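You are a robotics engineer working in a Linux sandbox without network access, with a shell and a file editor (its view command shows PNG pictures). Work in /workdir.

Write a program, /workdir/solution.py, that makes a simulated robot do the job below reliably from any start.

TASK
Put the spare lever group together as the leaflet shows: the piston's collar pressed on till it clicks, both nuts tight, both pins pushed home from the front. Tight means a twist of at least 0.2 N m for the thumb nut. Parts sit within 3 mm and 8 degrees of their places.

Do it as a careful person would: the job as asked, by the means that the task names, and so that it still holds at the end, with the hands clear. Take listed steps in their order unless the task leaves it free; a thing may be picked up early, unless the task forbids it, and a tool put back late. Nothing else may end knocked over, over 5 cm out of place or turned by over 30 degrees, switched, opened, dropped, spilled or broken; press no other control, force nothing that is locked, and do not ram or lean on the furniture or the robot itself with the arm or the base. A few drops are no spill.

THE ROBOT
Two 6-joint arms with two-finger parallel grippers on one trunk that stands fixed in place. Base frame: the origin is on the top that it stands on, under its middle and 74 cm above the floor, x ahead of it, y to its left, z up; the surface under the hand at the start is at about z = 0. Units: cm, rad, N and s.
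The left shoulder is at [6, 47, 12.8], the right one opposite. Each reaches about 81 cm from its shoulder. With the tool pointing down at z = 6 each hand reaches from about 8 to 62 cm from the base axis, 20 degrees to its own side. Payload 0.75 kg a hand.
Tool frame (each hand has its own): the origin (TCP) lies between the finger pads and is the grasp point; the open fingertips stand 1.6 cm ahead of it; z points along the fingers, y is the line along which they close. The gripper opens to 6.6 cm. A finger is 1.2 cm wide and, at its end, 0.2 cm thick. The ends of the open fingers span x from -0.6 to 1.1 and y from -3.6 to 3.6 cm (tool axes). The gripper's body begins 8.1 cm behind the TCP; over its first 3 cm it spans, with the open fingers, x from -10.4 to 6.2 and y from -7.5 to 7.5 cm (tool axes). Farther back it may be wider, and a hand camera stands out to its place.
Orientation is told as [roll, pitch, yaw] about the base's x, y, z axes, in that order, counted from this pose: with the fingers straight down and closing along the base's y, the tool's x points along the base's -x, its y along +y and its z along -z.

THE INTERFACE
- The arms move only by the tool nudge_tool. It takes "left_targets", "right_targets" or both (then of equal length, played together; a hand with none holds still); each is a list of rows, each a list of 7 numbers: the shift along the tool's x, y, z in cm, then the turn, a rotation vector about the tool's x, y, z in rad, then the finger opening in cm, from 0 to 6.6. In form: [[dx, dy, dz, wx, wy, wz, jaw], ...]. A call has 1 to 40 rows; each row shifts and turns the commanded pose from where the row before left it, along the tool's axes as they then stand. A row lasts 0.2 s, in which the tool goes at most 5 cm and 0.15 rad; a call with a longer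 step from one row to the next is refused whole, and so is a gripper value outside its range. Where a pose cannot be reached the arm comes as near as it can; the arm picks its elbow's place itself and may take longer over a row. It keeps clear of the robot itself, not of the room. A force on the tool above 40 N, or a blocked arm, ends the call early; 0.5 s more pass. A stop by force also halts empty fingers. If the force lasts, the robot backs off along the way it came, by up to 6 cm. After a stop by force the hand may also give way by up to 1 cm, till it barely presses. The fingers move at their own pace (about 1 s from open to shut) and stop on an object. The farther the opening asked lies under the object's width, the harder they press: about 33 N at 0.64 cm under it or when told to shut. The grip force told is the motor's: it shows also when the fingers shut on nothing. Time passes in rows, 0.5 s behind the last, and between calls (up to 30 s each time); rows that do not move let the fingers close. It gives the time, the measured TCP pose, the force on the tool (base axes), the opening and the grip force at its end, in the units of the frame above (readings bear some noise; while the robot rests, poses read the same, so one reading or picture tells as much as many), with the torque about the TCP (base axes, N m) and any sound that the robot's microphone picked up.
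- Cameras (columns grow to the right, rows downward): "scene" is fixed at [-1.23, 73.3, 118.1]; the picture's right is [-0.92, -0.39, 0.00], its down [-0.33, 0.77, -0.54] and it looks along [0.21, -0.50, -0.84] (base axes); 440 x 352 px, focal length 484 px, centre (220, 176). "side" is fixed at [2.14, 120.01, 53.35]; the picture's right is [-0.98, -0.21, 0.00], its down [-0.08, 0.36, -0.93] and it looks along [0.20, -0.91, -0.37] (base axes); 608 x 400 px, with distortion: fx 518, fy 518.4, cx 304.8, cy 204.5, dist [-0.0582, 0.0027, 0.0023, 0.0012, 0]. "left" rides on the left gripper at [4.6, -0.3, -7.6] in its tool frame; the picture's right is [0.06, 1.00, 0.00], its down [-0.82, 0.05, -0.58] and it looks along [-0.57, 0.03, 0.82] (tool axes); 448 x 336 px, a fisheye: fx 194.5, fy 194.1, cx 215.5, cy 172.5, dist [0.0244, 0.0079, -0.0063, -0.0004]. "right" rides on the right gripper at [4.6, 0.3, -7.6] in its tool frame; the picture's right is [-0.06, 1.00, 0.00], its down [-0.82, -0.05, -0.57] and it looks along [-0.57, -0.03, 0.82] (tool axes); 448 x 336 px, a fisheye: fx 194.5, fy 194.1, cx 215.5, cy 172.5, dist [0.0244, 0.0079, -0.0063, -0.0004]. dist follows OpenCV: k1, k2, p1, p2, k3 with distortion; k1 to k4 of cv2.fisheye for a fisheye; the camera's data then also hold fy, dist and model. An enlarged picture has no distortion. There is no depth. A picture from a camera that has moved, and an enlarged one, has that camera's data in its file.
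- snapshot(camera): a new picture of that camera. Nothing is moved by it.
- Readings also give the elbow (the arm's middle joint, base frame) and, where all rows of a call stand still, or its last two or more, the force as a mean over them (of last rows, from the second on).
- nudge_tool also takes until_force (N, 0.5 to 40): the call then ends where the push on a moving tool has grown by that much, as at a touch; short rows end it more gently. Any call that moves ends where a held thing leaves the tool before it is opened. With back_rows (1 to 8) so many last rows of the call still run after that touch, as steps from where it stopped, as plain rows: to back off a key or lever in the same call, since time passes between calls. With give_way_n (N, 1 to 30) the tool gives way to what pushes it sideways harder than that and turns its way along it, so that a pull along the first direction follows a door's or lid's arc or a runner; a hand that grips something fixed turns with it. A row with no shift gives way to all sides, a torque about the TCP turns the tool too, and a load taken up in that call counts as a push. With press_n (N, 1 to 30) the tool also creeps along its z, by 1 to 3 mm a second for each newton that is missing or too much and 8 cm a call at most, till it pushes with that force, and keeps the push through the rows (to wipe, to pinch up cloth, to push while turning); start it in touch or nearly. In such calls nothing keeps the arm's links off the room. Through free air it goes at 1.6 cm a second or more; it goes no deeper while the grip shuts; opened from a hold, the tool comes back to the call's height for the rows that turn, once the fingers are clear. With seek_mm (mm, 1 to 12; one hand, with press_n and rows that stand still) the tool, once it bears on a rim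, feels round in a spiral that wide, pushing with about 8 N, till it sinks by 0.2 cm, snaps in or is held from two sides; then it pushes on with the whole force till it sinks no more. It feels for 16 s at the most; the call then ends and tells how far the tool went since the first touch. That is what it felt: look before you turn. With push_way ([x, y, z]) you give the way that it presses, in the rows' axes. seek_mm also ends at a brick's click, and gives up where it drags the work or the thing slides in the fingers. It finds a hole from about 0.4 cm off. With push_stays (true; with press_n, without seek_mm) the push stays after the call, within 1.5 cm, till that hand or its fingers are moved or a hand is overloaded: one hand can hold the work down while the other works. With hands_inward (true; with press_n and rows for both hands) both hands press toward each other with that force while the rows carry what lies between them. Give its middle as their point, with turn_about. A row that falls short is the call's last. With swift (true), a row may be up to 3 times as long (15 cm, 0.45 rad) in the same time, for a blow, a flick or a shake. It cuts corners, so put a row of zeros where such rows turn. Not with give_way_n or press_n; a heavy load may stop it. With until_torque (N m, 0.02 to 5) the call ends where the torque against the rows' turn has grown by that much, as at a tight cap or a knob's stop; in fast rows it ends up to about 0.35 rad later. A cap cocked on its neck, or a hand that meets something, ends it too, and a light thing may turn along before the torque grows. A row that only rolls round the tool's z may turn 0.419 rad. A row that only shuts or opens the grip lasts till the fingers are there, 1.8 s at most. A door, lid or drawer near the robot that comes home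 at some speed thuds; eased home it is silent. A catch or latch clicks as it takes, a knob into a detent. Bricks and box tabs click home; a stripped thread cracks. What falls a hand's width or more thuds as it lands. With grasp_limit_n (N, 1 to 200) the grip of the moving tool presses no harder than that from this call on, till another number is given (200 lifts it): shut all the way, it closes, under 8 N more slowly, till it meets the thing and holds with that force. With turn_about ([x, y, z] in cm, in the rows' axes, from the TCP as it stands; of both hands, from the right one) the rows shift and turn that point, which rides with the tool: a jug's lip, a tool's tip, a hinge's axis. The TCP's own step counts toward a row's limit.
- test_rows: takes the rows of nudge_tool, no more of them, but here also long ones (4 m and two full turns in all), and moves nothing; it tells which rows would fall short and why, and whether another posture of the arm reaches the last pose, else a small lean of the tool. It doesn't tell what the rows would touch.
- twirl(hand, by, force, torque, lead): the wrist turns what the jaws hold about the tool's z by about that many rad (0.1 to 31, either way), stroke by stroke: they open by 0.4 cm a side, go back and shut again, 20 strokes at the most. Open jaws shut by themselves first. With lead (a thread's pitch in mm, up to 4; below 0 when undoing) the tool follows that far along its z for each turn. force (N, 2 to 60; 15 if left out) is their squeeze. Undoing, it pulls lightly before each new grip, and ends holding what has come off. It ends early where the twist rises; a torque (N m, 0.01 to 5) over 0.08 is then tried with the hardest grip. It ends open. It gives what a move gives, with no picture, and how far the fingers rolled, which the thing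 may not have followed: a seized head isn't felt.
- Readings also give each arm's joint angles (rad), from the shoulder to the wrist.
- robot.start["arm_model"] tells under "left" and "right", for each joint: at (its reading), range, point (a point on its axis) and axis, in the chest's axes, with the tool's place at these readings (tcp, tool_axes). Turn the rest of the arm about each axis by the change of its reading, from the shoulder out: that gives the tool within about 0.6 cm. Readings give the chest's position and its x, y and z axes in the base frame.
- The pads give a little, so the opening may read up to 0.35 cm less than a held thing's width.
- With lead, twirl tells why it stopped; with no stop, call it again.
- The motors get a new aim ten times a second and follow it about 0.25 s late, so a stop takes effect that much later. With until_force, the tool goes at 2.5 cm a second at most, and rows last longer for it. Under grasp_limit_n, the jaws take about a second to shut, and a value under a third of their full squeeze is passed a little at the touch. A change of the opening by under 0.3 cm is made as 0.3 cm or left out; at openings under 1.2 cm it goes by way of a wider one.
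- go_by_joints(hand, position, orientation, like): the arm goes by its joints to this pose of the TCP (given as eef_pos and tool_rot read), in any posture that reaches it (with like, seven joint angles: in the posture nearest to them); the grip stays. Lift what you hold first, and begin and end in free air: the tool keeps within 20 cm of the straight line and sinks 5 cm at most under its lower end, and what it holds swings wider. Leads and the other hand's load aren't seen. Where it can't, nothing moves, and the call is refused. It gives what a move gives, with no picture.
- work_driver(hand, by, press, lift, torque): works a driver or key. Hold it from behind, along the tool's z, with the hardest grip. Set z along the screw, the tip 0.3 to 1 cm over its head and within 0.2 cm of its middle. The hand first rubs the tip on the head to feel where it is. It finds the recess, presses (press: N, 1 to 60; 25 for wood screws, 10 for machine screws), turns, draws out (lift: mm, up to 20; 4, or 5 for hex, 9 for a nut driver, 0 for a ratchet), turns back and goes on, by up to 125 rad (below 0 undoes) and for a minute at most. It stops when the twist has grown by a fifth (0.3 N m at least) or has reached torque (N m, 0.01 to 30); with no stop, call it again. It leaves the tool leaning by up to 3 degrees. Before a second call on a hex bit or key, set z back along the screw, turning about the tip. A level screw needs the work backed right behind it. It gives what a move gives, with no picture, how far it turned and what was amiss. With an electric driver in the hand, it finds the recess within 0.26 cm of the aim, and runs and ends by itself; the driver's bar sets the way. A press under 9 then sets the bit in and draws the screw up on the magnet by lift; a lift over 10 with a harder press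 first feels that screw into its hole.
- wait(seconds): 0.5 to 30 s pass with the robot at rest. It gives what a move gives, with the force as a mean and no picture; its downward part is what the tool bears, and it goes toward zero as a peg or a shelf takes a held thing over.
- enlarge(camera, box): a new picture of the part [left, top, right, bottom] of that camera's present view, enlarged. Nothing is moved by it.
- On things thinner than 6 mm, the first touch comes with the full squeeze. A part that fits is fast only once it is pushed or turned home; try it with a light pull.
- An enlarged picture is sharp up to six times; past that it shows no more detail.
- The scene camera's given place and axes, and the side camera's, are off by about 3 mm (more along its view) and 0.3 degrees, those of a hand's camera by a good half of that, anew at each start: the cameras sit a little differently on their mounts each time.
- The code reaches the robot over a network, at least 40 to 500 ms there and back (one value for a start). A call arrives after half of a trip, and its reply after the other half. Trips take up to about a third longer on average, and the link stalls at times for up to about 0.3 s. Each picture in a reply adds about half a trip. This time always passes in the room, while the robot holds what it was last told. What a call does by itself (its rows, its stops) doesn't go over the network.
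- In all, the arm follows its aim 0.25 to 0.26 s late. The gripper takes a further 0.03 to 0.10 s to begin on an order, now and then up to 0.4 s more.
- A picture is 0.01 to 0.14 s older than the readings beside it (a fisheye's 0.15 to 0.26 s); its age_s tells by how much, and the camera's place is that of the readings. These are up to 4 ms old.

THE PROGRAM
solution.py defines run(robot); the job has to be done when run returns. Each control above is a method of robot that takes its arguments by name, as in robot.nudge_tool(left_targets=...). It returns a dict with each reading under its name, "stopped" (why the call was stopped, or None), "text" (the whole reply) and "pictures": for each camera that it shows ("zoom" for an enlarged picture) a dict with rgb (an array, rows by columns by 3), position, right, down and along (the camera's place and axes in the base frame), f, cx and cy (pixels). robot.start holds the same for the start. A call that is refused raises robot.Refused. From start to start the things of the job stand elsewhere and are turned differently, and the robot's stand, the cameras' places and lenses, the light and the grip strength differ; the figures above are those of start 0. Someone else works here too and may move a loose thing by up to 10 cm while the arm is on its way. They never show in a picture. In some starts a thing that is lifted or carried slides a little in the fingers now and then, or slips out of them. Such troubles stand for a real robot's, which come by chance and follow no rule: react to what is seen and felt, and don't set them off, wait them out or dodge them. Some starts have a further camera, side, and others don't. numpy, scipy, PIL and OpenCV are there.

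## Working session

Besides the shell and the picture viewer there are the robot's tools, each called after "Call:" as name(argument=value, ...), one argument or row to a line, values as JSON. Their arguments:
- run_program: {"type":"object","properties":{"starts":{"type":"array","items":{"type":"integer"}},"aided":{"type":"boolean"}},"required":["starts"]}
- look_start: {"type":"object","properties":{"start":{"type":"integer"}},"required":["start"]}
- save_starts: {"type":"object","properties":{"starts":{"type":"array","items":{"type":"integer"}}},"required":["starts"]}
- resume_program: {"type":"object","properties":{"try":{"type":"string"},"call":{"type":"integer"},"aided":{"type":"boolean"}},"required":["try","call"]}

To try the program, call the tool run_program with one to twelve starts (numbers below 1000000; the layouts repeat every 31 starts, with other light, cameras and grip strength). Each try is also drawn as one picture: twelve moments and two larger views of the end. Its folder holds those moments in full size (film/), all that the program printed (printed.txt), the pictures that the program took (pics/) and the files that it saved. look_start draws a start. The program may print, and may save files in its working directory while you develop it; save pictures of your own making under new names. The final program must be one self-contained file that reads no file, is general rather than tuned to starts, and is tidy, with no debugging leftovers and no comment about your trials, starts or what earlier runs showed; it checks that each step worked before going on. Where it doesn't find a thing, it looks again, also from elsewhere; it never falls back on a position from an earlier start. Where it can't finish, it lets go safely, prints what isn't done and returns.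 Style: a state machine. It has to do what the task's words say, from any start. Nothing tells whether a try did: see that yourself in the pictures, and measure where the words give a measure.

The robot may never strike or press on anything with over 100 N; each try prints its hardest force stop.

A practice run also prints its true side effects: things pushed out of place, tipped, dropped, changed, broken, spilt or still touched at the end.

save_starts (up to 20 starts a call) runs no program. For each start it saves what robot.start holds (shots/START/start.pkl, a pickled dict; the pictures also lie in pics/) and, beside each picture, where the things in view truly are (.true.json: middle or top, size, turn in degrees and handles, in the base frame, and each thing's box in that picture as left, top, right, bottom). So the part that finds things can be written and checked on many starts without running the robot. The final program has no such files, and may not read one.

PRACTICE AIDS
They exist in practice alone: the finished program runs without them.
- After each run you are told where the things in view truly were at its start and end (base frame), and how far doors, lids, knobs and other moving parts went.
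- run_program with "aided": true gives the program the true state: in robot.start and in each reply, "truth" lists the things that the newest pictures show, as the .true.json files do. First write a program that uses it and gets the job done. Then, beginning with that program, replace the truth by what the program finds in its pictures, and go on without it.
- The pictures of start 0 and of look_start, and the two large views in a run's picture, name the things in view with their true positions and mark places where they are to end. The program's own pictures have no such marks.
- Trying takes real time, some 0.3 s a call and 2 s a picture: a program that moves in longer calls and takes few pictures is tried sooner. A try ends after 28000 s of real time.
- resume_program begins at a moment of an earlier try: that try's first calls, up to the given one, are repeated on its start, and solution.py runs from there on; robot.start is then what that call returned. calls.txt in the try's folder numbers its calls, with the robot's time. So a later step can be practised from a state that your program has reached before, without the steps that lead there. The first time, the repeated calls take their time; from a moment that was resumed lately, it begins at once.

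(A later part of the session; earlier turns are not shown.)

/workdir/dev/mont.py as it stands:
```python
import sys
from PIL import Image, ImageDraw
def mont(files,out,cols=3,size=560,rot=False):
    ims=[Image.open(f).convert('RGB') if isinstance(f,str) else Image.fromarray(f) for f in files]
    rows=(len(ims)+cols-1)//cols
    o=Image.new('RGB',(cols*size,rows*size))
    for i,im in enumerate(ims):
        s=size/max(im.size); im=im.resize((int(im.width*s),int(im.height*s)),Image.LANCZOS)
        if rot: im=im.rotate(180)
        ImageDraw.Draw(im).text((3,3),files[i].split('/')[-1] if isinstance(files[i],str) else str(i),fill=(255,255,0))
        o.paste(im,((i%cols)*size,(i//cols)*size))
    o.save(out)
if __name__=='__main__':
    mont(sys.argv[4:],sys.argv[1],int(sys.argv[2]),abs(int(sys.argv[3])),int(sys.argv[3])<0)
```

View /tmp/m.png

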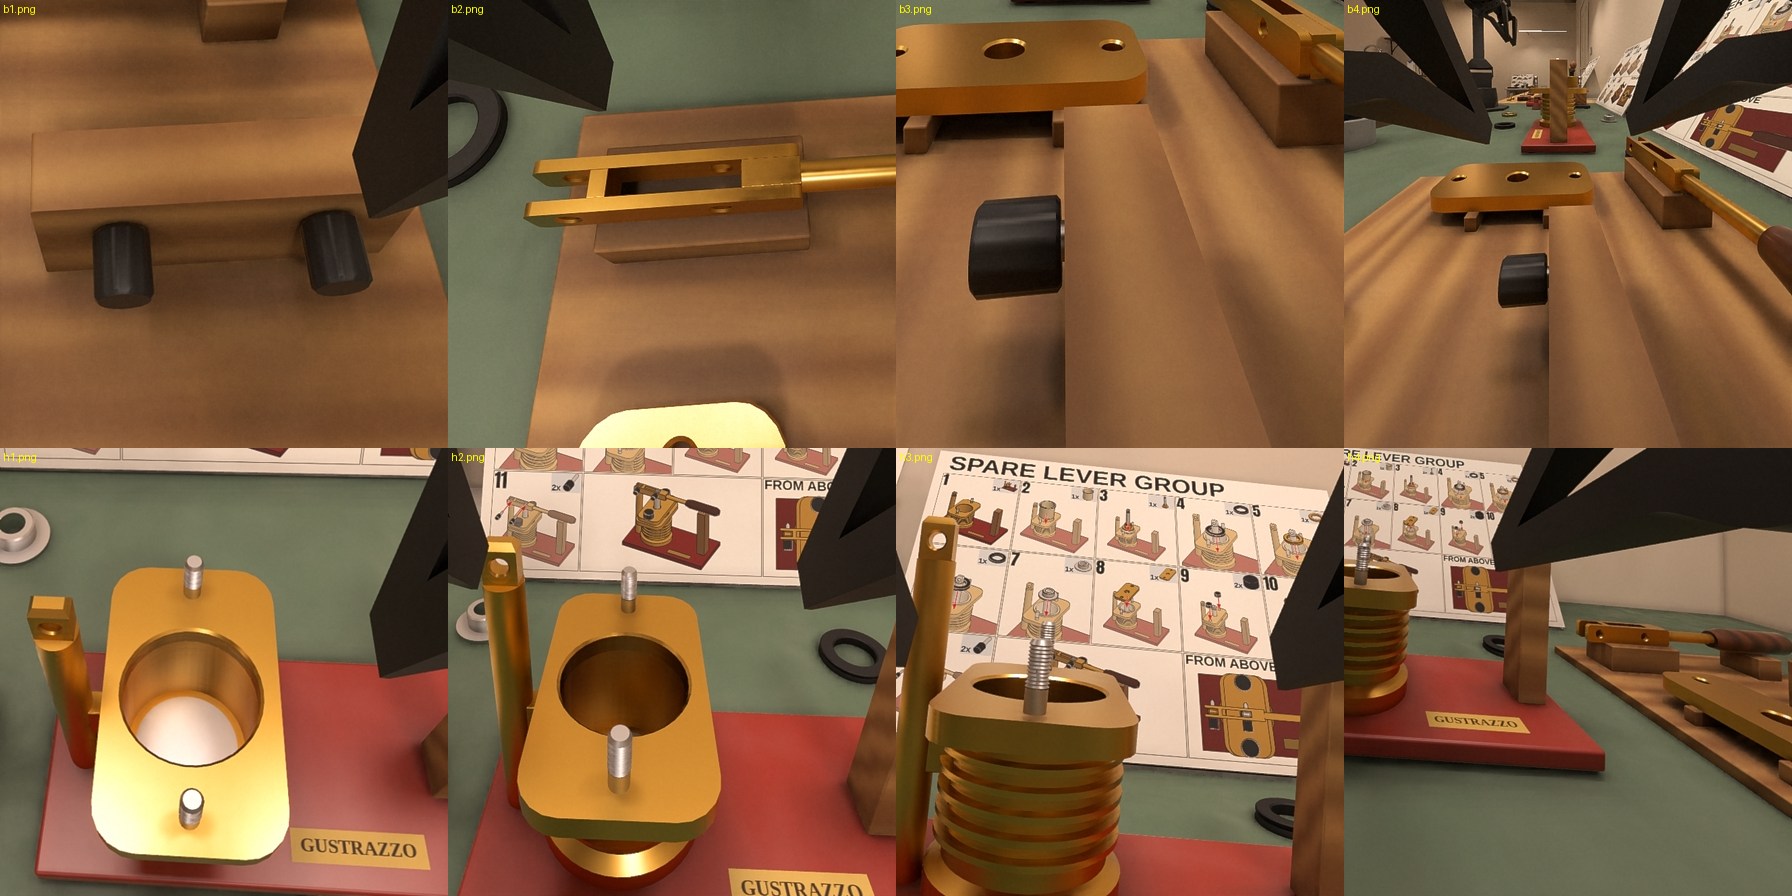

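```bash
cd /workdir
cat > dev/kin0.py <<'EOF'
import numpy as np, time, pickle, math
from scipy.spatial.transform import Rotation as Rot
R0=np.diag([-1.,1.,-1.])
def rpy2R(r): return Rot.from_euler('xyz',r).as_matrix()@R0
def R2rpy(R): return Rot.from_matrix(R@R0).as_euler('xyz')
def rv(v): return Rot.from_rotvec(v).as_matrix()
def lg(R): return Rot.from_matrix(R).as_rotvec()
def Rz(a): c,s=math.cos(a),math.sin(a); return np.array([[c,-s,0],[s,c,0],[0,0,1.]])
def Ry(a): c,s=math.cos(a),math.sin(a); return np.array([[c,0,s],[0,1.,0],[-s,0,c]])
def Rx(a): c,s=math.cos(a),math.sin(a); return np.array([[1.,0,0],[0,c,-s],[0,s,c]])
def T(R=np.eye(3),p=(0,0,0)):
    M=np.eye(4); M[:3,:3]=R; M[:3,3]=p; return M
def inv(M): return T(M[:3,:3].T,-M[:3,:3].T@M[:3,3])
SH={'left':np.array([6,47,12.8]),'right':np.array([6,-47,12.8])}
L1,L2,L3,A1=30.585,30.0,19.97,0.1961
LO=np.array([-3.054,-1.815,0.035,-3.054,-1.832,-3.054]); HI=np.array([3.054,1.221,3.106,3.054,2.199,3.054])
def qread(r,h):
    q=np.array(r[h+'_joint angles'])[[0,1,3,4,5,6]]
    return q*np.array([-1,1,1,-1,1,-1]) if h=='left' else q
def fk(h,q,full=False):
    B=Rz(q[0]); e=SH[h]+B@Ry(q[1]+A1)@[0,0,L1]; F=B@Ry(q[1]+q[2]); w=e+F@[0,0,L2]
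    W=F@Rz(q[3]); R=W@Ry(q[4])@Rz(q[5]); M=T(R,w+R[:,2]*L3)
    if full: return M,[SH[h],SH[h],e,w,w,w],[np.array([0,0,1.]),B[:,1],B[:,1],F[:,2],W[:,1],R[:,2]]
    return M
def wrap(a): return (a+np.pi)%(2*np.pi)-np.pi
def ik(h,M,like=None):
    w=M[:3,3]-M[:3,2]*L3-SH[h]; q0=math.atan2(w[1],w[0]); r=math.hypot(w[0],w[1]); d=math.hypot(r,w[2])
    c=(d*d-L1*L1-L2*L2)/(2*L1*L2)
    if abs(c)>1: return None
    b=math.acos(c); a=math.atan2(r,w[2])-math.atan2(L2*math.sin(b),L1+L2*c)
    q1=a-A1; q2=b+A1
    N=(Rz(q0)@Ry(q1+q2)).T@M[:3,:3]
    q4=math.acos(np.clip(N[2,2],-1,1)); q3=math.atan2(N[1,2],N[0,2]); q5=math.atan2(N[2,1],-N[2,0])
    s=[np.array([q0,q1,q2,q3,q4,q5]),np.array([q0,q1,q2,wrap(q3+np.pi),-q4,wrap(q5+np.pi)])]
    if like is not None: s.sort(key=lambda q:np.abs(q-like).sum())
    return s[0]
def ok(q,m=0.05): return q is not None and (q>LO+m).all() and (q<HI-m).all() and q[2]>0.35
def pose(r,h): return T(rpy2R(r[h+'_tool_rot']),r[h+'_eef_pos'])
def camT(p): 
    R=np.array([p['right'],p['down'],p['along']]).T; u,_,v=np.linalg.svd(R); return T(u@v,p['position'])
EOF
cat > dev/expl.py <<'EOF'
from PIL import Image
LOG=[]
class B:
    def __init__(s,robot):
        s.r=robot; s.last=robot.start; s.jaw={'left':6.6,'right':6.6}
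        s.cmd={h:pose(s.last,h) for h in SH}; s.q={h:qread(s.last,h) for h in SH}
        s.mount={h:inv(pose(s.last,h))@camT(s.last['pictures'][h]) for h in SH}
        LOG.append(('start','',{},dict(robot.start),dict(s.cmd)))
        s.f=open('log.txt','w')
    def p(s,*a): print(*a,file=s.f,flush=True)
    def call(s,name,tag='',**k):
        r=getattr(s.r,name)(**k)
        if 'left_eef_pos' in r: s.last=r
        LOG.append((name,tag,k,dict(r),dict(s.cmd)))
        if r.get('stopped'): s.p(name,tag,'STOPPED',r['stopped'])
        return r
    def play(s,h,Ms,tag='',**k):
        for i in range(0,len(Ms),40):
            rows=[]
            for M in Ms[i:i+40]:
                D=inv(s.cmd[h])@M; rows.append([*map(float,D[:3,3]),*map(float,lg(D[:3,:3])),s.jaw[h]]); s.cmd[h]=M
            r=s.call('nudge_tool',tag,**{h+'_targets':rows},**k)
        s.q[h]=ik(h,s.cmd[h],s.q[h])
        return r
    def line(s,h,M,tag='',step=2.5,**k):
        A=s.cmd[h]; w=lg(A[:3,:3].T@M[:3,:3]); d=M[:3,3]-A[:3,3]
        n=int(max(1,np.ceil(np.linalg.norm(d)/step),np.ceil(np.linalg.norm(w)/0.14)))
        return s.play(h,[T(A[:3,:3]@rv(w*i/n),A[:3,3]+d*i/n) for i in range(1,n+1)],tag,**k)
    def jmove(s,h,M,tag=''):
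        q0=s.q[h]; q1=ik(h,M,q0); n=1
        while True:
            Ms=[fk(h,q0+(q1-q0)*i/n) for i in range(n+1)]; Ms[0]=s.cmd[h]
            Ds=[inv(a)@b for a,b in zip(Ms,Ms[1:])]
            if all(np.linalg.norm(D[:3,3])<3.5 and np.linalg.norm(lg(D[:3,:3]))<0.14 for D in Ds): break
            n+=1
        return s.play(h,Ms[1:],tag)
    def viewpose(s,h,P,az,el,dist,alpha=0.2,spin=0.):
        d=np.array([math.cos(az)*math.cos(el),math.sin(az)*math.cos(el),-math.sin(el)])
        R=Rz(az)@Ry(np.pi/2+el)@Rz(spin)@Ry(alpha)
        return T(R,np.array(P)-d*dist-R@s.mount[h][:3,3])
    def zoom(s,h,P,rad,tag):
        pic=s.r.start['pictures'][h]
        C=pose(s.last,h)@s.mount[h] if h in SH else camT(pic)
        q=(inv(C)@[*P,1])[:3]; d=np.linalg.norm(q)
        th=np.arccos(q[2]/d)
        if h not in SH: th=np.tan(th)
        u=q[:2]/np.linalg.norm(q[:2])*th*pic['f']+[pic['cx'],pic['cy']]
        rr=rad/d*pic['f']; H,W=pic['rgb'].shape[:2]
        box=[int(max(0,u[0]-rr)),int(max(0,u[1]-rr)),int(min(W,u[0]+rr)),int(min(H,u[1]+rr))]
        try: r=s.call('enlarge',tag,camera=h,box=box)
        except s.r.Refused as e: s.p('refused',tag,e); return
        Image.fromarray(r['pictures']['zoom']['rgb']).save(tag+'.png')
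        return r
    def wait(s,t=0.5): return s.call('wait',seconds=t)
def save(): pickle.dump(LOG,open('log.pkl','wb'))
EOF
python3 - <<'EOF'
import sys; sys.path.insert(0,'dev')
from kin0 import *
E=[]
for i in range(31):
    s=pickle.load(open(f'shots/{i}/start.pkl','rb'))
    for h in SH:
        q=np.array(s['arm_model'][h]['at'])[[0,1,3,4,5,6]]*(np.array([-1,1,1,-1,1,-1]) if h=='left' else 1)
        M=fk(h,q); P=pose(s,h); E.append([*(M[:3,3]-P[:3,3]),*lg(M[:3,:3]@P[:3,:3].T),np.abs(ik(h,M)-q).max()])
        if i<4: 
            m=inv(P)@camT(s['pictures'][h]); print(h,np.round(m[:3,3],2),np.round(lg(m[:3,:3]),3),s['pictures'][h]['f'],s['pictures'][h]['cx'],s['pictures'][h]['cy'],s['pictures'][h]['rgb'].shape)
E=np.array(E); print(E.mean(0).round(4),E.std(0).round(4))
for i in range(31):
    s=pickle.load(open(f'shots/{i}/start.pkl','rb'))
    print(i,[(c,p['rgb'].shape[:2],round(p['f']),p.get('model','')[:3]) for c,p in s['pictures'].items()], s['pictures']['side']['position'])
EOF
```

```text
left [ 4.55 -0.31 -7.57] [-0.489 -0.462  1.461] 194.5 215.5 172.5 (336, 448, 3)
right [ 4.65  0.2  -7.62] [-0.467 -0.498  1.577] 194.5 215.5 172.5 (336, 448, 3)
left [ 4.53 -0.29 -7.6 ] [-0.489 -0.462  1.458] 194.5 215.5 172.5 (336, 448, 3)
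right [ 4.59  0.22 -7.64] [-0.467 -0.497  1.575] 194.5 215.5 172.5 (336, 448, 3)
left [ 4.77 -0.36 -7.57] [-0.491 -0.462  1.46 ] 194.5 215.5 172.5 (336, 448, 3)
right [ 4.74  0.33 -7.62] [-0.469 -0.499  1.575] 194.5 215.5 172.5 (336, 448, 3)
left [ 4.62 -0.34 -7.59] [-0.488 -0.461  1.461] 194.5 215.5 172.5 (336, 448, 3)
right [ 4.7   0.24 -7.62] [-0.469 -0.498  1.577] 194.5 215.5 172.5 (336, 448, 3)
[-0.0049 -0.0005  0.0004  0.0001  0.0008 -0.0003  0.    ] [0.0149 0.0144 0.0094 0.0006 0.0006 0.001  0.    ]
0 [('scene', (352, 440), 484, ''), ('right', (336, 448), 194, 'fis'), ('left', (336, 448), 194, 'fis'), ('side', (400, 608), 518, 'rad')] [  2.14 120.01  53.35]
1 [('scene', (352, 440), 484, ''), ('right', (336, 448), 194, 'fis'), ('left', (336, 448), 194, 'fis'), ('side', (400, 608), 518, 'rad')] [-1.9  90.37 42.49]
2 [('scene', (352, 440), 484, ''), ('right', (336, 448), 194, 'fis'), ('left', (336, 448), 194, 'fis'), ('side', (400, 608), 518, 'rad')] [-9.28 79.23 47.5 ]
3 [('scene', (352, 440), 365, ''), ('right', (336, 448), 194, 'fis'), ('left', (336, 448), 194, 'fis'), ('side', (400, 608), 518, 'rad')] [12.56 93.75 42.23]
4 [('scene', (352, 440), 418, ''), ('right', (336, 448), 194, 'fis'), ('left', (336, 448), 194, 'fis'), ('side', (400, 608), 482, 'rad')] [39.56 86.18 34.29]
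5 [('scene', (352, 440), 402, ''), ('right', (336, 448), 194, 'fis'), ('left', (336, 448), 194, 'fis'), ('side', (400, 608), 518, 'rad')] [30.   93.12 54.89]
6 [('scene', (352, 440), 429, ''), ('right', (336, 448), 194, 'fis'), ('left', (336, 448), 194, 'fis'), ('side', (400, 608), 518, 'rad')] [  8.77 127.05  54.04]
7 [('scene', (352, 440), 484, ''), ('right', (336, 448), 194, 'fis'), ('left', (336, 448), 194, 'fis'), ('side', (400, 608), 518, 'rad')] [ 8.97 87.48 52.49]
8 [('scene', (352, 440), 378, ''), ('right', (336, 448), 194, 'fis'), ('left', (336, 448), 194, 'fis'), ('side', (400, 608), 500, 'rad')] [ 6.12 89.76 51.65]
9 [('scene', (352, 440), 484, ''), ('right', (336, 448), 194, 'fis'), ('left', (336, 448), 194, 'fis'), ('side', (400, 608), 475, 'rad')] [-43.32  65.5   37.96]
10 [('scene', (352, 440), 428, ''), ('right', (336, 448), 194, 'fis'), ('left', (336, 448), 194, 'fis'), ('side', (400, 608), 518, 'rad')] [ 61.37 114.31  63.58]
11 [('scene', (352, 440), 339, ''), ('right', (336, 448), 194, 'fis'), ('left', (336, 448), 194, 'fis'), ('side', (400, 608), 487, 'rad')] [-1.19 79.19 53.82]
12 [('scene', (352, 440), 355, ''), ('right', (336, 448), 194, 'fis'), ('left', (336, 448), 194, 'fis'), ('side', (400, 608), 518, 'rad')] [ -5.86  12.91 136.37]
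13 [('scene', (352, 440), 484, ''), ('right', (336, 448), 194, 'fis'), ('left', (336, 448), 194, 'fis'), ('side', (400, 608), 517, 'rad')] [-0.16 89.85 38.8 ]
14 [('scene', (352, 440), 484, ''), ('right', (336, 448), 194, 'fis'), ('left', (336, 448), 194, 'fis'), ('side', (400, 608), 518, 'rad')] [ 3.24 88.55 50.08]
15 [('scene', (352, 440), 377, ''), ('right', (336, 448), 194, 'fis'), ('left', (336, 448), 194, 'fis'), ('side', (400, 608), 518, 'rad')] [-18.28 145.35  45.32]
16 [('scene', (352, 440), 468, ''), ('right', (336, 448), 194, 'fis'), ('left', (336, 448), 194, 'fis'), ('side', (400, 608), 518, 'rad')] [-35.17 100.93  63.6 ]
17 [('scene', (352, 440), 377, ''), ('right', (336, 448), 194, 'fis'), ('left', (336, 448), 194, 'fis'), ('side', (400, 608), 507, 'rad')] [-41.16  70.38  54.16]
18 [('scene', (352, 440), 484, ''), ('right', (336, 448), 194, 'fis'), ('left', (336, 448), 194, 'fis'), ('side', (400, 608), 518, 'rad')] [-64.4  120.25  77.8 ]
19 [('scene', (352, 440), 484, ''), ('right', (336, 448), 194, 'fis'), ('left', (336, 448), 194, 'fis'), ('side', (400, 608), 481, 'rad')] [ 0.53 90.27 37.22]
20 [('scene', (352, 440), 484, ''), ('right', (336, 448), 194, 'fis'), ('left', (336, 448), 194, 'fis'), ('side', (400, 608), 502, 'rad')] [10.8  79.5  47.45]
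21 [('scene', (352, 440), 484, ''), ('right', (336, 448), 194, 'fis'), ('left', (336, 448), 194, 'fis'), ('side', (400, 608), 518, 'rad')] [-86.04 180.73  92.17]
22 [('scene', (352, 440), 484, ''), ('right', (336, 448), 194, 'fis'), ('left', (336, 448), 194, 'fis'), ('side', (400, 608), 494, 'rad')] [44.1  87.71 51.88]
23 [('scene', (352, 440), 375, ''), ('right', (336, 448), 194, 'fis'), ('left', (336, 448), 194, 'fis'), ('side', (400, 608), 518, 'rad')] [-23.23 111.79  64.93]
24 [('scene', (352, 440), 455, ''), ('right', (336, 448), 194, 'fis'), ('left', (336, 448), 194, 'fis'), ('side', (400, 608), 456, 'rad')] [-36.92  64.77  42.22]
25 [('scene', (352, 440), 429, ''), ('right', (336, 448), 194, 'fis'), ('left', (336, 448), 194, 'fis'), ('side', (400, 608), 518, 'rad')] [ -3.88 122.01  52.93]
26 [('scene', (352, 440), 480, ''), ('right', (336, 448), 194, 'fis'), ('left', (336, 448), 194, 'fis'), ('side', (400, 608), 461, 'rad')] [ -4.1  -22.64 103.35]
27 [('scene', (352, 440), 484, ''), ('right', (336, 448), 194, 'fis'), ('left', (336, 448), 194, 'fis'), ('side', (400, 608), 518, 'rad')] [-44.83 141.21  76.64]
28 [('scene', (352, 440), 463, ''), ('right', (336, 448), 194, 'fis'), ('left', (336, 448), 194, 'fis'), ('side', (400, 608), 518, 'rad')] [-43.53 109.01  49.93]
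29 [('scene', (352, 440), 398, ''), ('right', (336, 448), 194, 'fis'), ('left', (336, 448), 194, 'fis'), ('side', (400, 608), 518, 'rad')] [-48.42 107.34  58.99]
30 [('scene', (352, 440), 484, ''), ('right', (336, 448), 194, 'fis'), ('left', (336, 448), 194, 'fis'), ('side', (400, 608), 518, 'rad')] [ 35.43 123.08  58.44]
```

```bash
cd /workdir; cat > dev/e2.py <<'EOF'
def grid(x,y,z,s=2.0):
    return np.array(np.meshgrid(*[np.linspace(a,b,int(np.ceil((b-a)/s))+1) for a,b in (x,y,z)])).reshape(3,-1).T
GP=np.vstack([grid((-10.4,7),(-7.5,7.5),(-18,-7),3),grid((-1.5,1.5),(-5,5),(-8,1.6))])
def clear(h,q,things,m=2.0):
    M,pts,_=fk(h,q,True)
    P=np.vstack([GP@M[:3,:3].T+M[:3,3],np.linspace(pts[2],pts[3],10)-[0,0,4]])
    if P[:,2].min()<m: return False
    if (P[:,0]>53+np.minimum(P[:,2],26)*0.5).any(): return False
    if (np.hypot(P[:,0],P[:,1])<9).any(): return False
    for t in things:
        if 'leaflet' in t['name']: continue
        L=(P-t['centre'])@Rz(np.radians(t['yaw']))
        if (np.abs(L)<np.array(t['size'])/2+m).all(1).any(): return False
    return True
def pathok(h,a,b,things): return all(clear(h,a+(b-a)*t,things) for t in np.linspace(0,1,25))
def visit(b,h,things,home,P,az,el,dist,zooms,tag):
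    for spin in (0,np.pi/2,-np.pi/2,np.pi):
        M=b.viewpose(h,P,np.radians(az),np.radians(el),dist,spin=spin); q=ik(h,M,b.q[h])
        if not ok(q) or abs(q[4])<0.3 or not clear(h,q,things): continue
        if not pathok(h,b.q[h],q,things):
            qh=ik(h,home,b.q[h]); q=ik(h,M,qh)
            if not ok(q) or not pathok(h,qh,q,things) or not pathok(h,b.q[h],qh,things): continue
            b.jmove(h,home)
        b.jmove(h,M,tag); b.wait(0.5)
        for i,(Q,r) in enumerate(zooms): b.zoom(h,Q,r,f'{tag}_{i}')
        b.p(tag,az,el,spin); return True
    b.p(tag,'skip')
def run(robot):
    b=B(robot); things=robot.start['truth']+[{'name':'mill','centre':[41.6,53,9],'size':[16,20,18],'yaw':0}]
    try:
        for h in SH: b.call('enlarge','tips',camera=h,box=[120,60,320,220])
        hl=T(rpy2R([0,0,-0.6]),[30,20,28]); hr=T(rpy2R([0,0,0.6]),[28,-30,28])
        b.line('right',hr); b.line('left',hl)
        n=0
        for az,el,d in [(0,85,20),(0,60,20),(0,35,20),(0,15,22),(-40,20,22),(-40,50,20),(-90,20,22),(-90,50,20),(-90,80,18),(-140,60,20),(-170,70,20),(40,60,20),(-60,35,26),(-20,70,28)]:
            n+=1; visit(b,'left',things,hl,[35.6,10,11],az,el,d,[([35.6,10,11],7.5),([35.6,6.4,6],13),([35.6,16,14.5],2.5)],f'H{n:02d}')
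        for name,P,r in [('liner',[36.7,22.9,3.2],4.5),('piston',[34.5,36.6,6.4],7.5),('seal',[23.4,14.6,.4],3.2),('spacer',[20.8,31.1,.4],3.2),('collar',[49.3,21.4,.8],3.2)]:
            for az,el,d in [(-30,80,20),(-30,50,18),(-30,25,18),(-100,40,18)]:
                n+=1; visit(b,'left',things,hl,P,az,el,d,[(P,r)]+([([34.5,36.6,11.8],2),([34.5,36.6,2.5],3.5)] if name=='piston' else []),f'{name}{n:02d}')
        b.jmove('left',hl)
        for name,P,r in [('cover',[32.2,-17.2,2.3],7),('lever',[43.9,-23.4,3.9],13),('fork',[43.6,-16,3.9],5),('pins',[35.5,-29,3.4],5.5),('nuts',[25.6,-29.5,1.6],5.5),('board',[34.9,-23.7,2],17)]:
            for az,el,d in [(30,85,20),(0,50,20),(0,25,20),(90,40,20),(150,55,20)]:
                n+=1; visit(b,'right',things,hr,P,az,el,d*(1.4 if name in('board','lever') else 0.85),[(P,r)],f'{name}{n:02d}')
        b.jmove('right',hr)
        b.jmove('left',T(rpy2R([0,0,-0.6]),[22,22,30]))
        for yaw in (0,0.785,1.57):
            b.jmove('right',T(rpy2R([0,0,yaw]),[30,-15,26])); b.wait(0.5)
            for c in ('side','scene'): b.zoom(c,[30,-15,36],15,f'grip{c}{yaw:.1f}')
    finally:
        save()
EOF
cat dev/kin0.py dev/expl.py dev/e2.py > solution.py
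```

```text
(no output)
```

Call:
run_program(
  starts=[16],
  aided=true,
)

```text
start 16: the program ran to its end; ended at 239 s after 178 calls; force stops 0; side effects: none; picture: runs/005_start16/film.png
truly, at the start (base frame, cm): spare group head middle [35.6, 6.4, 7.9], turned -90.0 degrees; cylinder liner middle [36.7, 22.9, 3.2], turned 1.0 degrees; piston middle [34.5, 36.6, 6.4], turned -33.0 degrees; piston seal middle [23.4, 14.6, 0.4], turned 15.0 degrees; piston seal middle [47.1, -5.9, 0.4], turned -91.0 degrees; spacer ring middle [20.8, 31.1, 0.4], turned -153.0 degrees; cylinder cover middle [32.2, -17.2, 2.3], turned -88.0 degrees; hand lever middle [43.9, -23.4, 3.9], turned -88.0 degrees; cross pin middle [35.4, -26.6, 3.4], turned -88.0 degrees; cross pin middle [35.6, -31.6, 3.4], turned -88.0 degrees; piston collar middle [49.3, 21.4, 0.8], turned -111.0 degrees; thumb nut middle [25.5, -26.5, 1.6], turned -88.0 degrees; thumb nut middle [25.7, -32.5, 1.6], turned -88.0 degrees; parts board middle [34.9, -23.7, 2.4], turned -88.0 degrees; lever group leaflet middle [64.7, 3.1, 13.3], turned -89.0 degrees
truly, at the end (base frame, cm): spare group head middle [35.6, 6.4, 7.9], turned -90.0 degrees; cylinder liner middle [36.7, 22.9, 3.2], turned 1.0 degrees; piston middle [34.5, 36.6, 6.4], turned -33.0 degrees; piston seal middle [23.4, 14.6, 0.4], turned 15.0 degrees; piston seal middle [47.1, -5.9, 0.4], turned -91.0 degrees; spacer ring middle [20.8, 31.1, 0.4], turned -153.0 degrees; cylinder cover middle [32.2, -17.2, 2.3], turned -88.0 degrees; hand lever middle [43.9, -23.4, 3.9], turned -88.0 degrees; cross pin middle [35.4, -26.6, 3.4], turned -88.0 degrees; cross pin middle [35.6, -31.6, 3.4], turned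 -88.0 degrees; piston collar middle [49.3, 21.4, 0.8], turned -111.0 degrees; thumb nut middle [25.5, -26.5, 1.6], turned -88.0 degrees; thumb nut middle [25.7, -32.5, 1.6], turned -88.0 degrees; parts board middle [34.9, -23.7, 2.4], turned -88.0 degrees; mill crank middle [41.6, 49.2, 16.3], turned -90.0 degrees; worn cone burr middle [27.6, 46.4, 2.0], turned -90.0 degrees
```

```bash
cd /workdir; cat runs/005*/log.txt | tr '\n' ';'
```

```text
H01 0 85 0;H02 0 60 0;H03 0 35 0;H04 skip;H05 skip;H06 -40 50 0;H07 skip;H08 -90 50 0;H09 -90 80 0;H10 -140 60 0;H11 -170 70 0;H12 40 60 0;H13 -60 35 0;H14 -20 70 0;liner15 skip;liner16 skip;liner17 skip;liner18 skip;piston19 -30 80 1.5707963267948966;piston20 skip;piston21 skip;piston22 skip;seal23 skip;seal24 -30 50 0;seal25 -30 25 0;seal26 skip;spacer27 -30 80 1.5707963267948966;spacer28 -30 50 0;spacer29 -30 25 0;spacer30 skip;collar31 skip;collar32 skip;collar33 skip;collar34 skip;cover35 30 85 1.5707963267948966;cover36 0 50 0;cover37 skip;cover38 90 40 0;cover39 150 55 0;lever40 30 85 1.5707963267948966;lever41 0 50 0;lever42 0 25 0;lever43 90 40 0;lever44 skip;fork45 30 85 0;fork46 0 50 0;fork47 0 25 0;fork48 90 40 0;fork49 150 55 0;pins50 30 85 0;pins51 0 50 0;pins52 0 25 0;pins53 90 40 0;pins54 150 55 0;nuts55 30 85 1.5707963267948966;nuts56 0 50 0;nuts57 skip;nuts58 90 40 0;nuts59 150 55 0;board60 30 85 0;board61 0 50 0;board62 0 25 0;board63 90 40 0;board64 150 55 -1.5707963267948966;
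```

```bash
cd /workdir/runs/005_start16; python3 ../../dev/mont.py /tmp/m.png 4 -448 piston19_*.png seal2[45]_0.png spacer2[89]_0.png H03_2.png fork4[5-9]_0.png cover36_0.png nuts58_0.png lever41_0.png; python3 ../../dev/mont.py /tmp/m2.png 3 500 grip*.png
```

```text
(no output)
```

View /tmp/m.png

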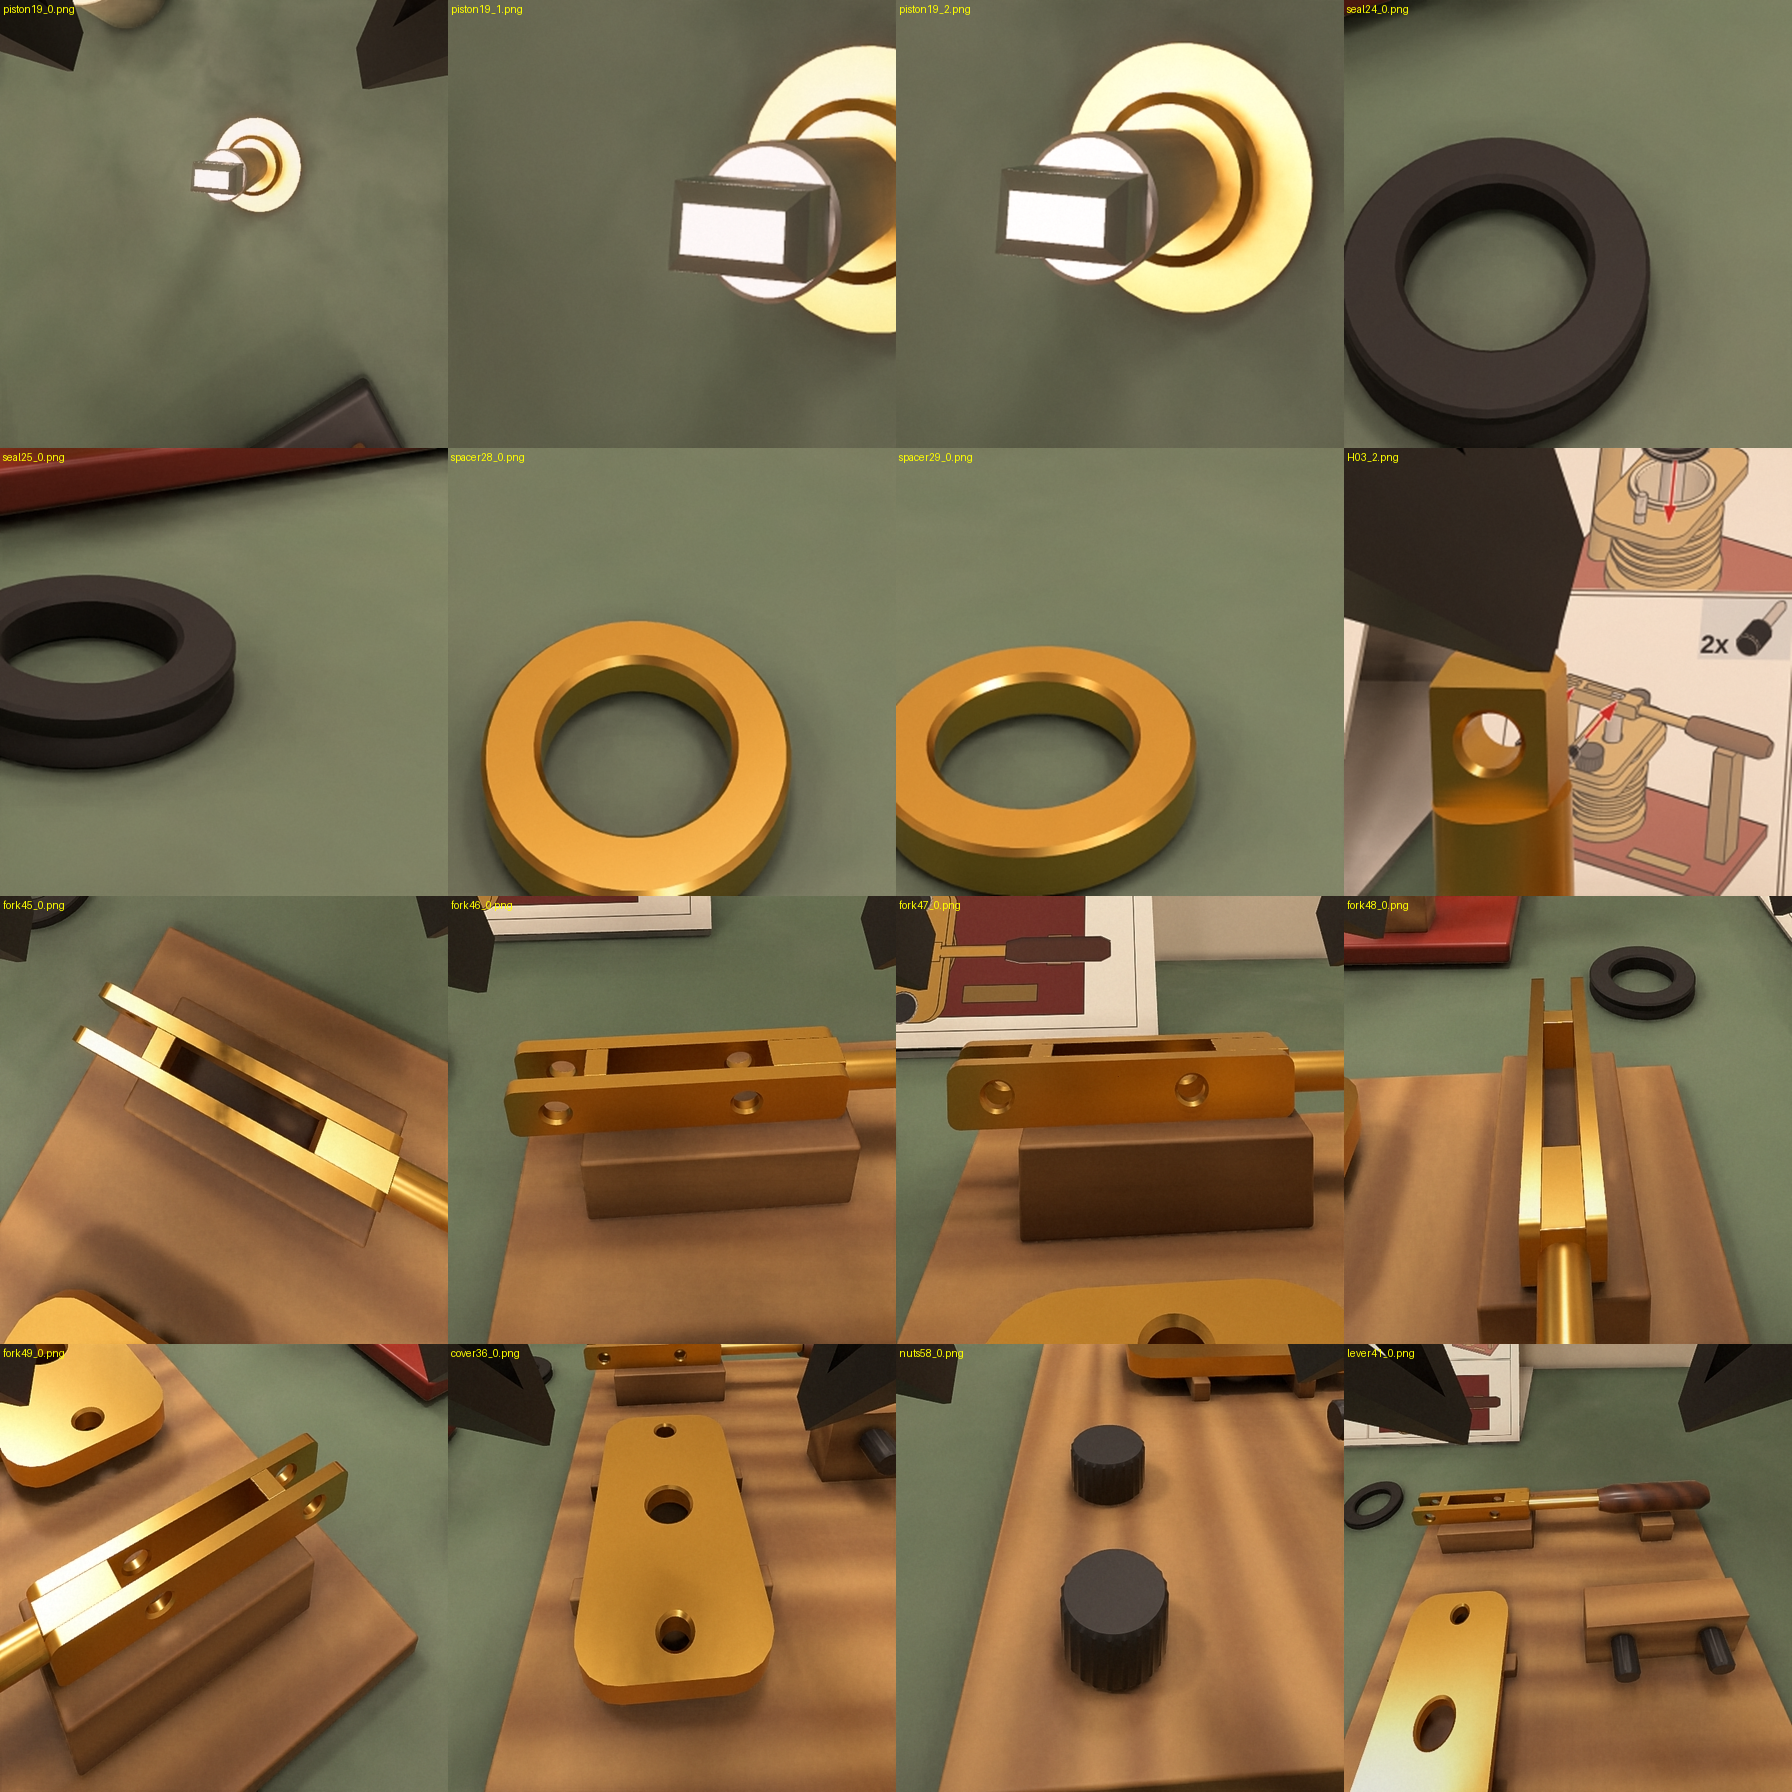

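View /tmp/m2.png

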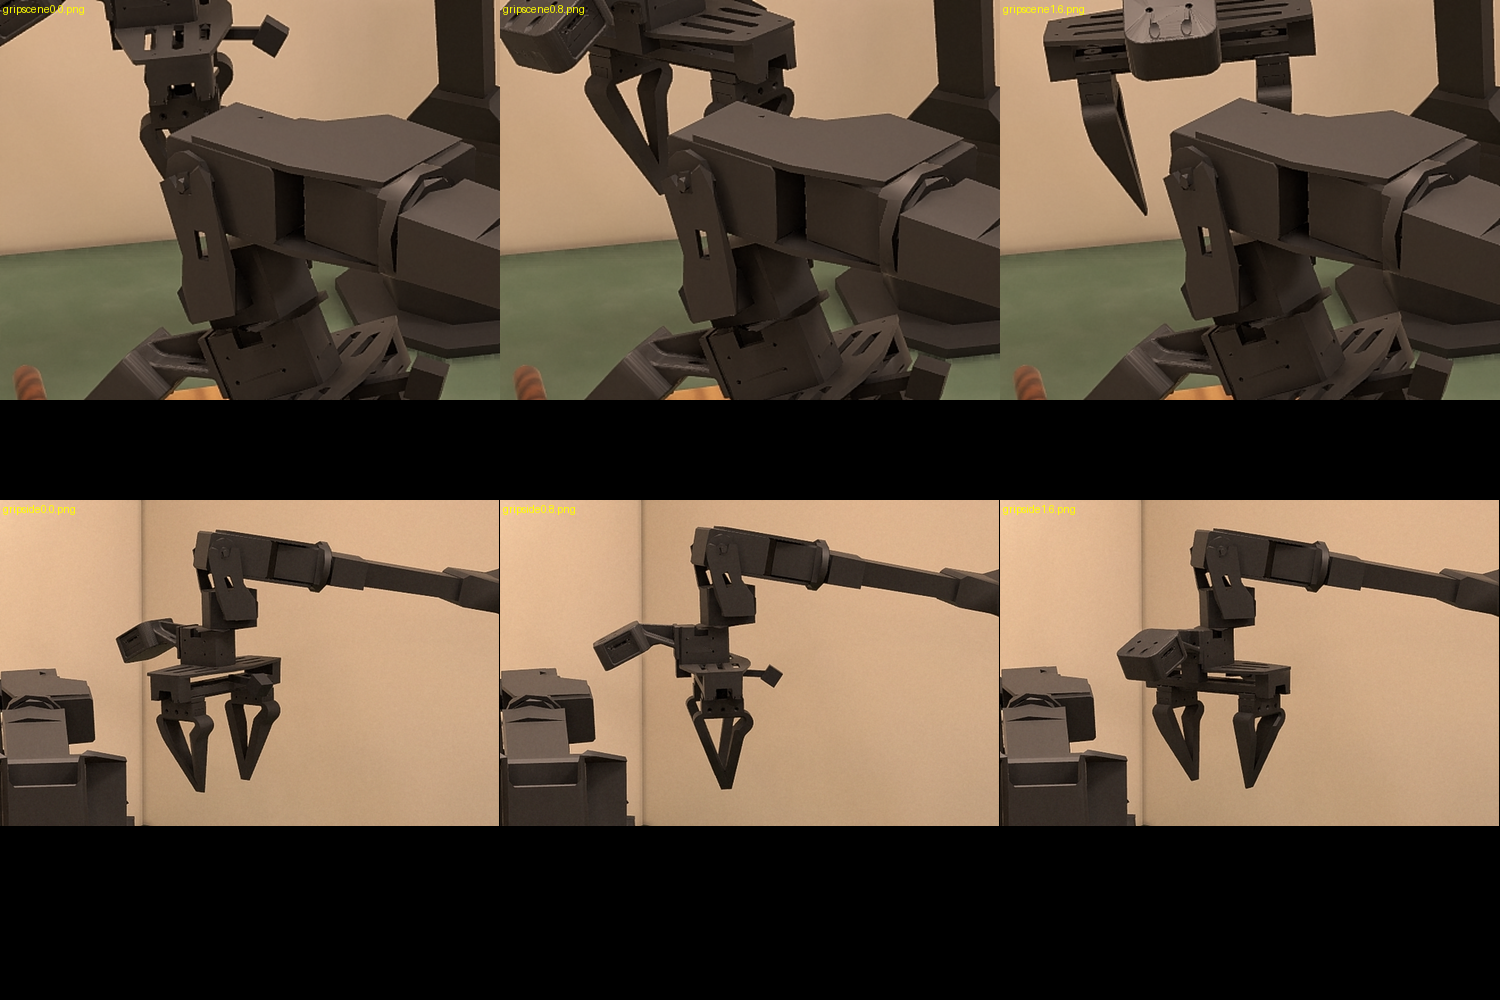

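```bash
cd /workdir/runs/005_start16; cat > /workdir/dev/gridview.py <<'EOF'
import sys
from PIL import Image, ImageDraw
def gv(files,out,cols=2,s=2):
    o=Image.new('RGB',(448*s*cols,448*s*((len(files)+cols-1)//cols)))
    for i,f in enumerate(files):
        im=Image.open(f).convert('RGB').resize((448*s,448*s),Image.BICUBIC); d=ImageDraw.Draw(im); d.text((20,5),f,fill=(255,255,0))
        o.paste(im,((i%cols)*448*s,(i//cols)*448*s))
    o.save(out)
gv(sys.argv[2:],sys.argv[1])
EOF
python3 /workdir/dev/gridview.py /tmp/m.png H01_1.png H03_1.png H08_1.png H13_1.png
```

```text
(no output)
```

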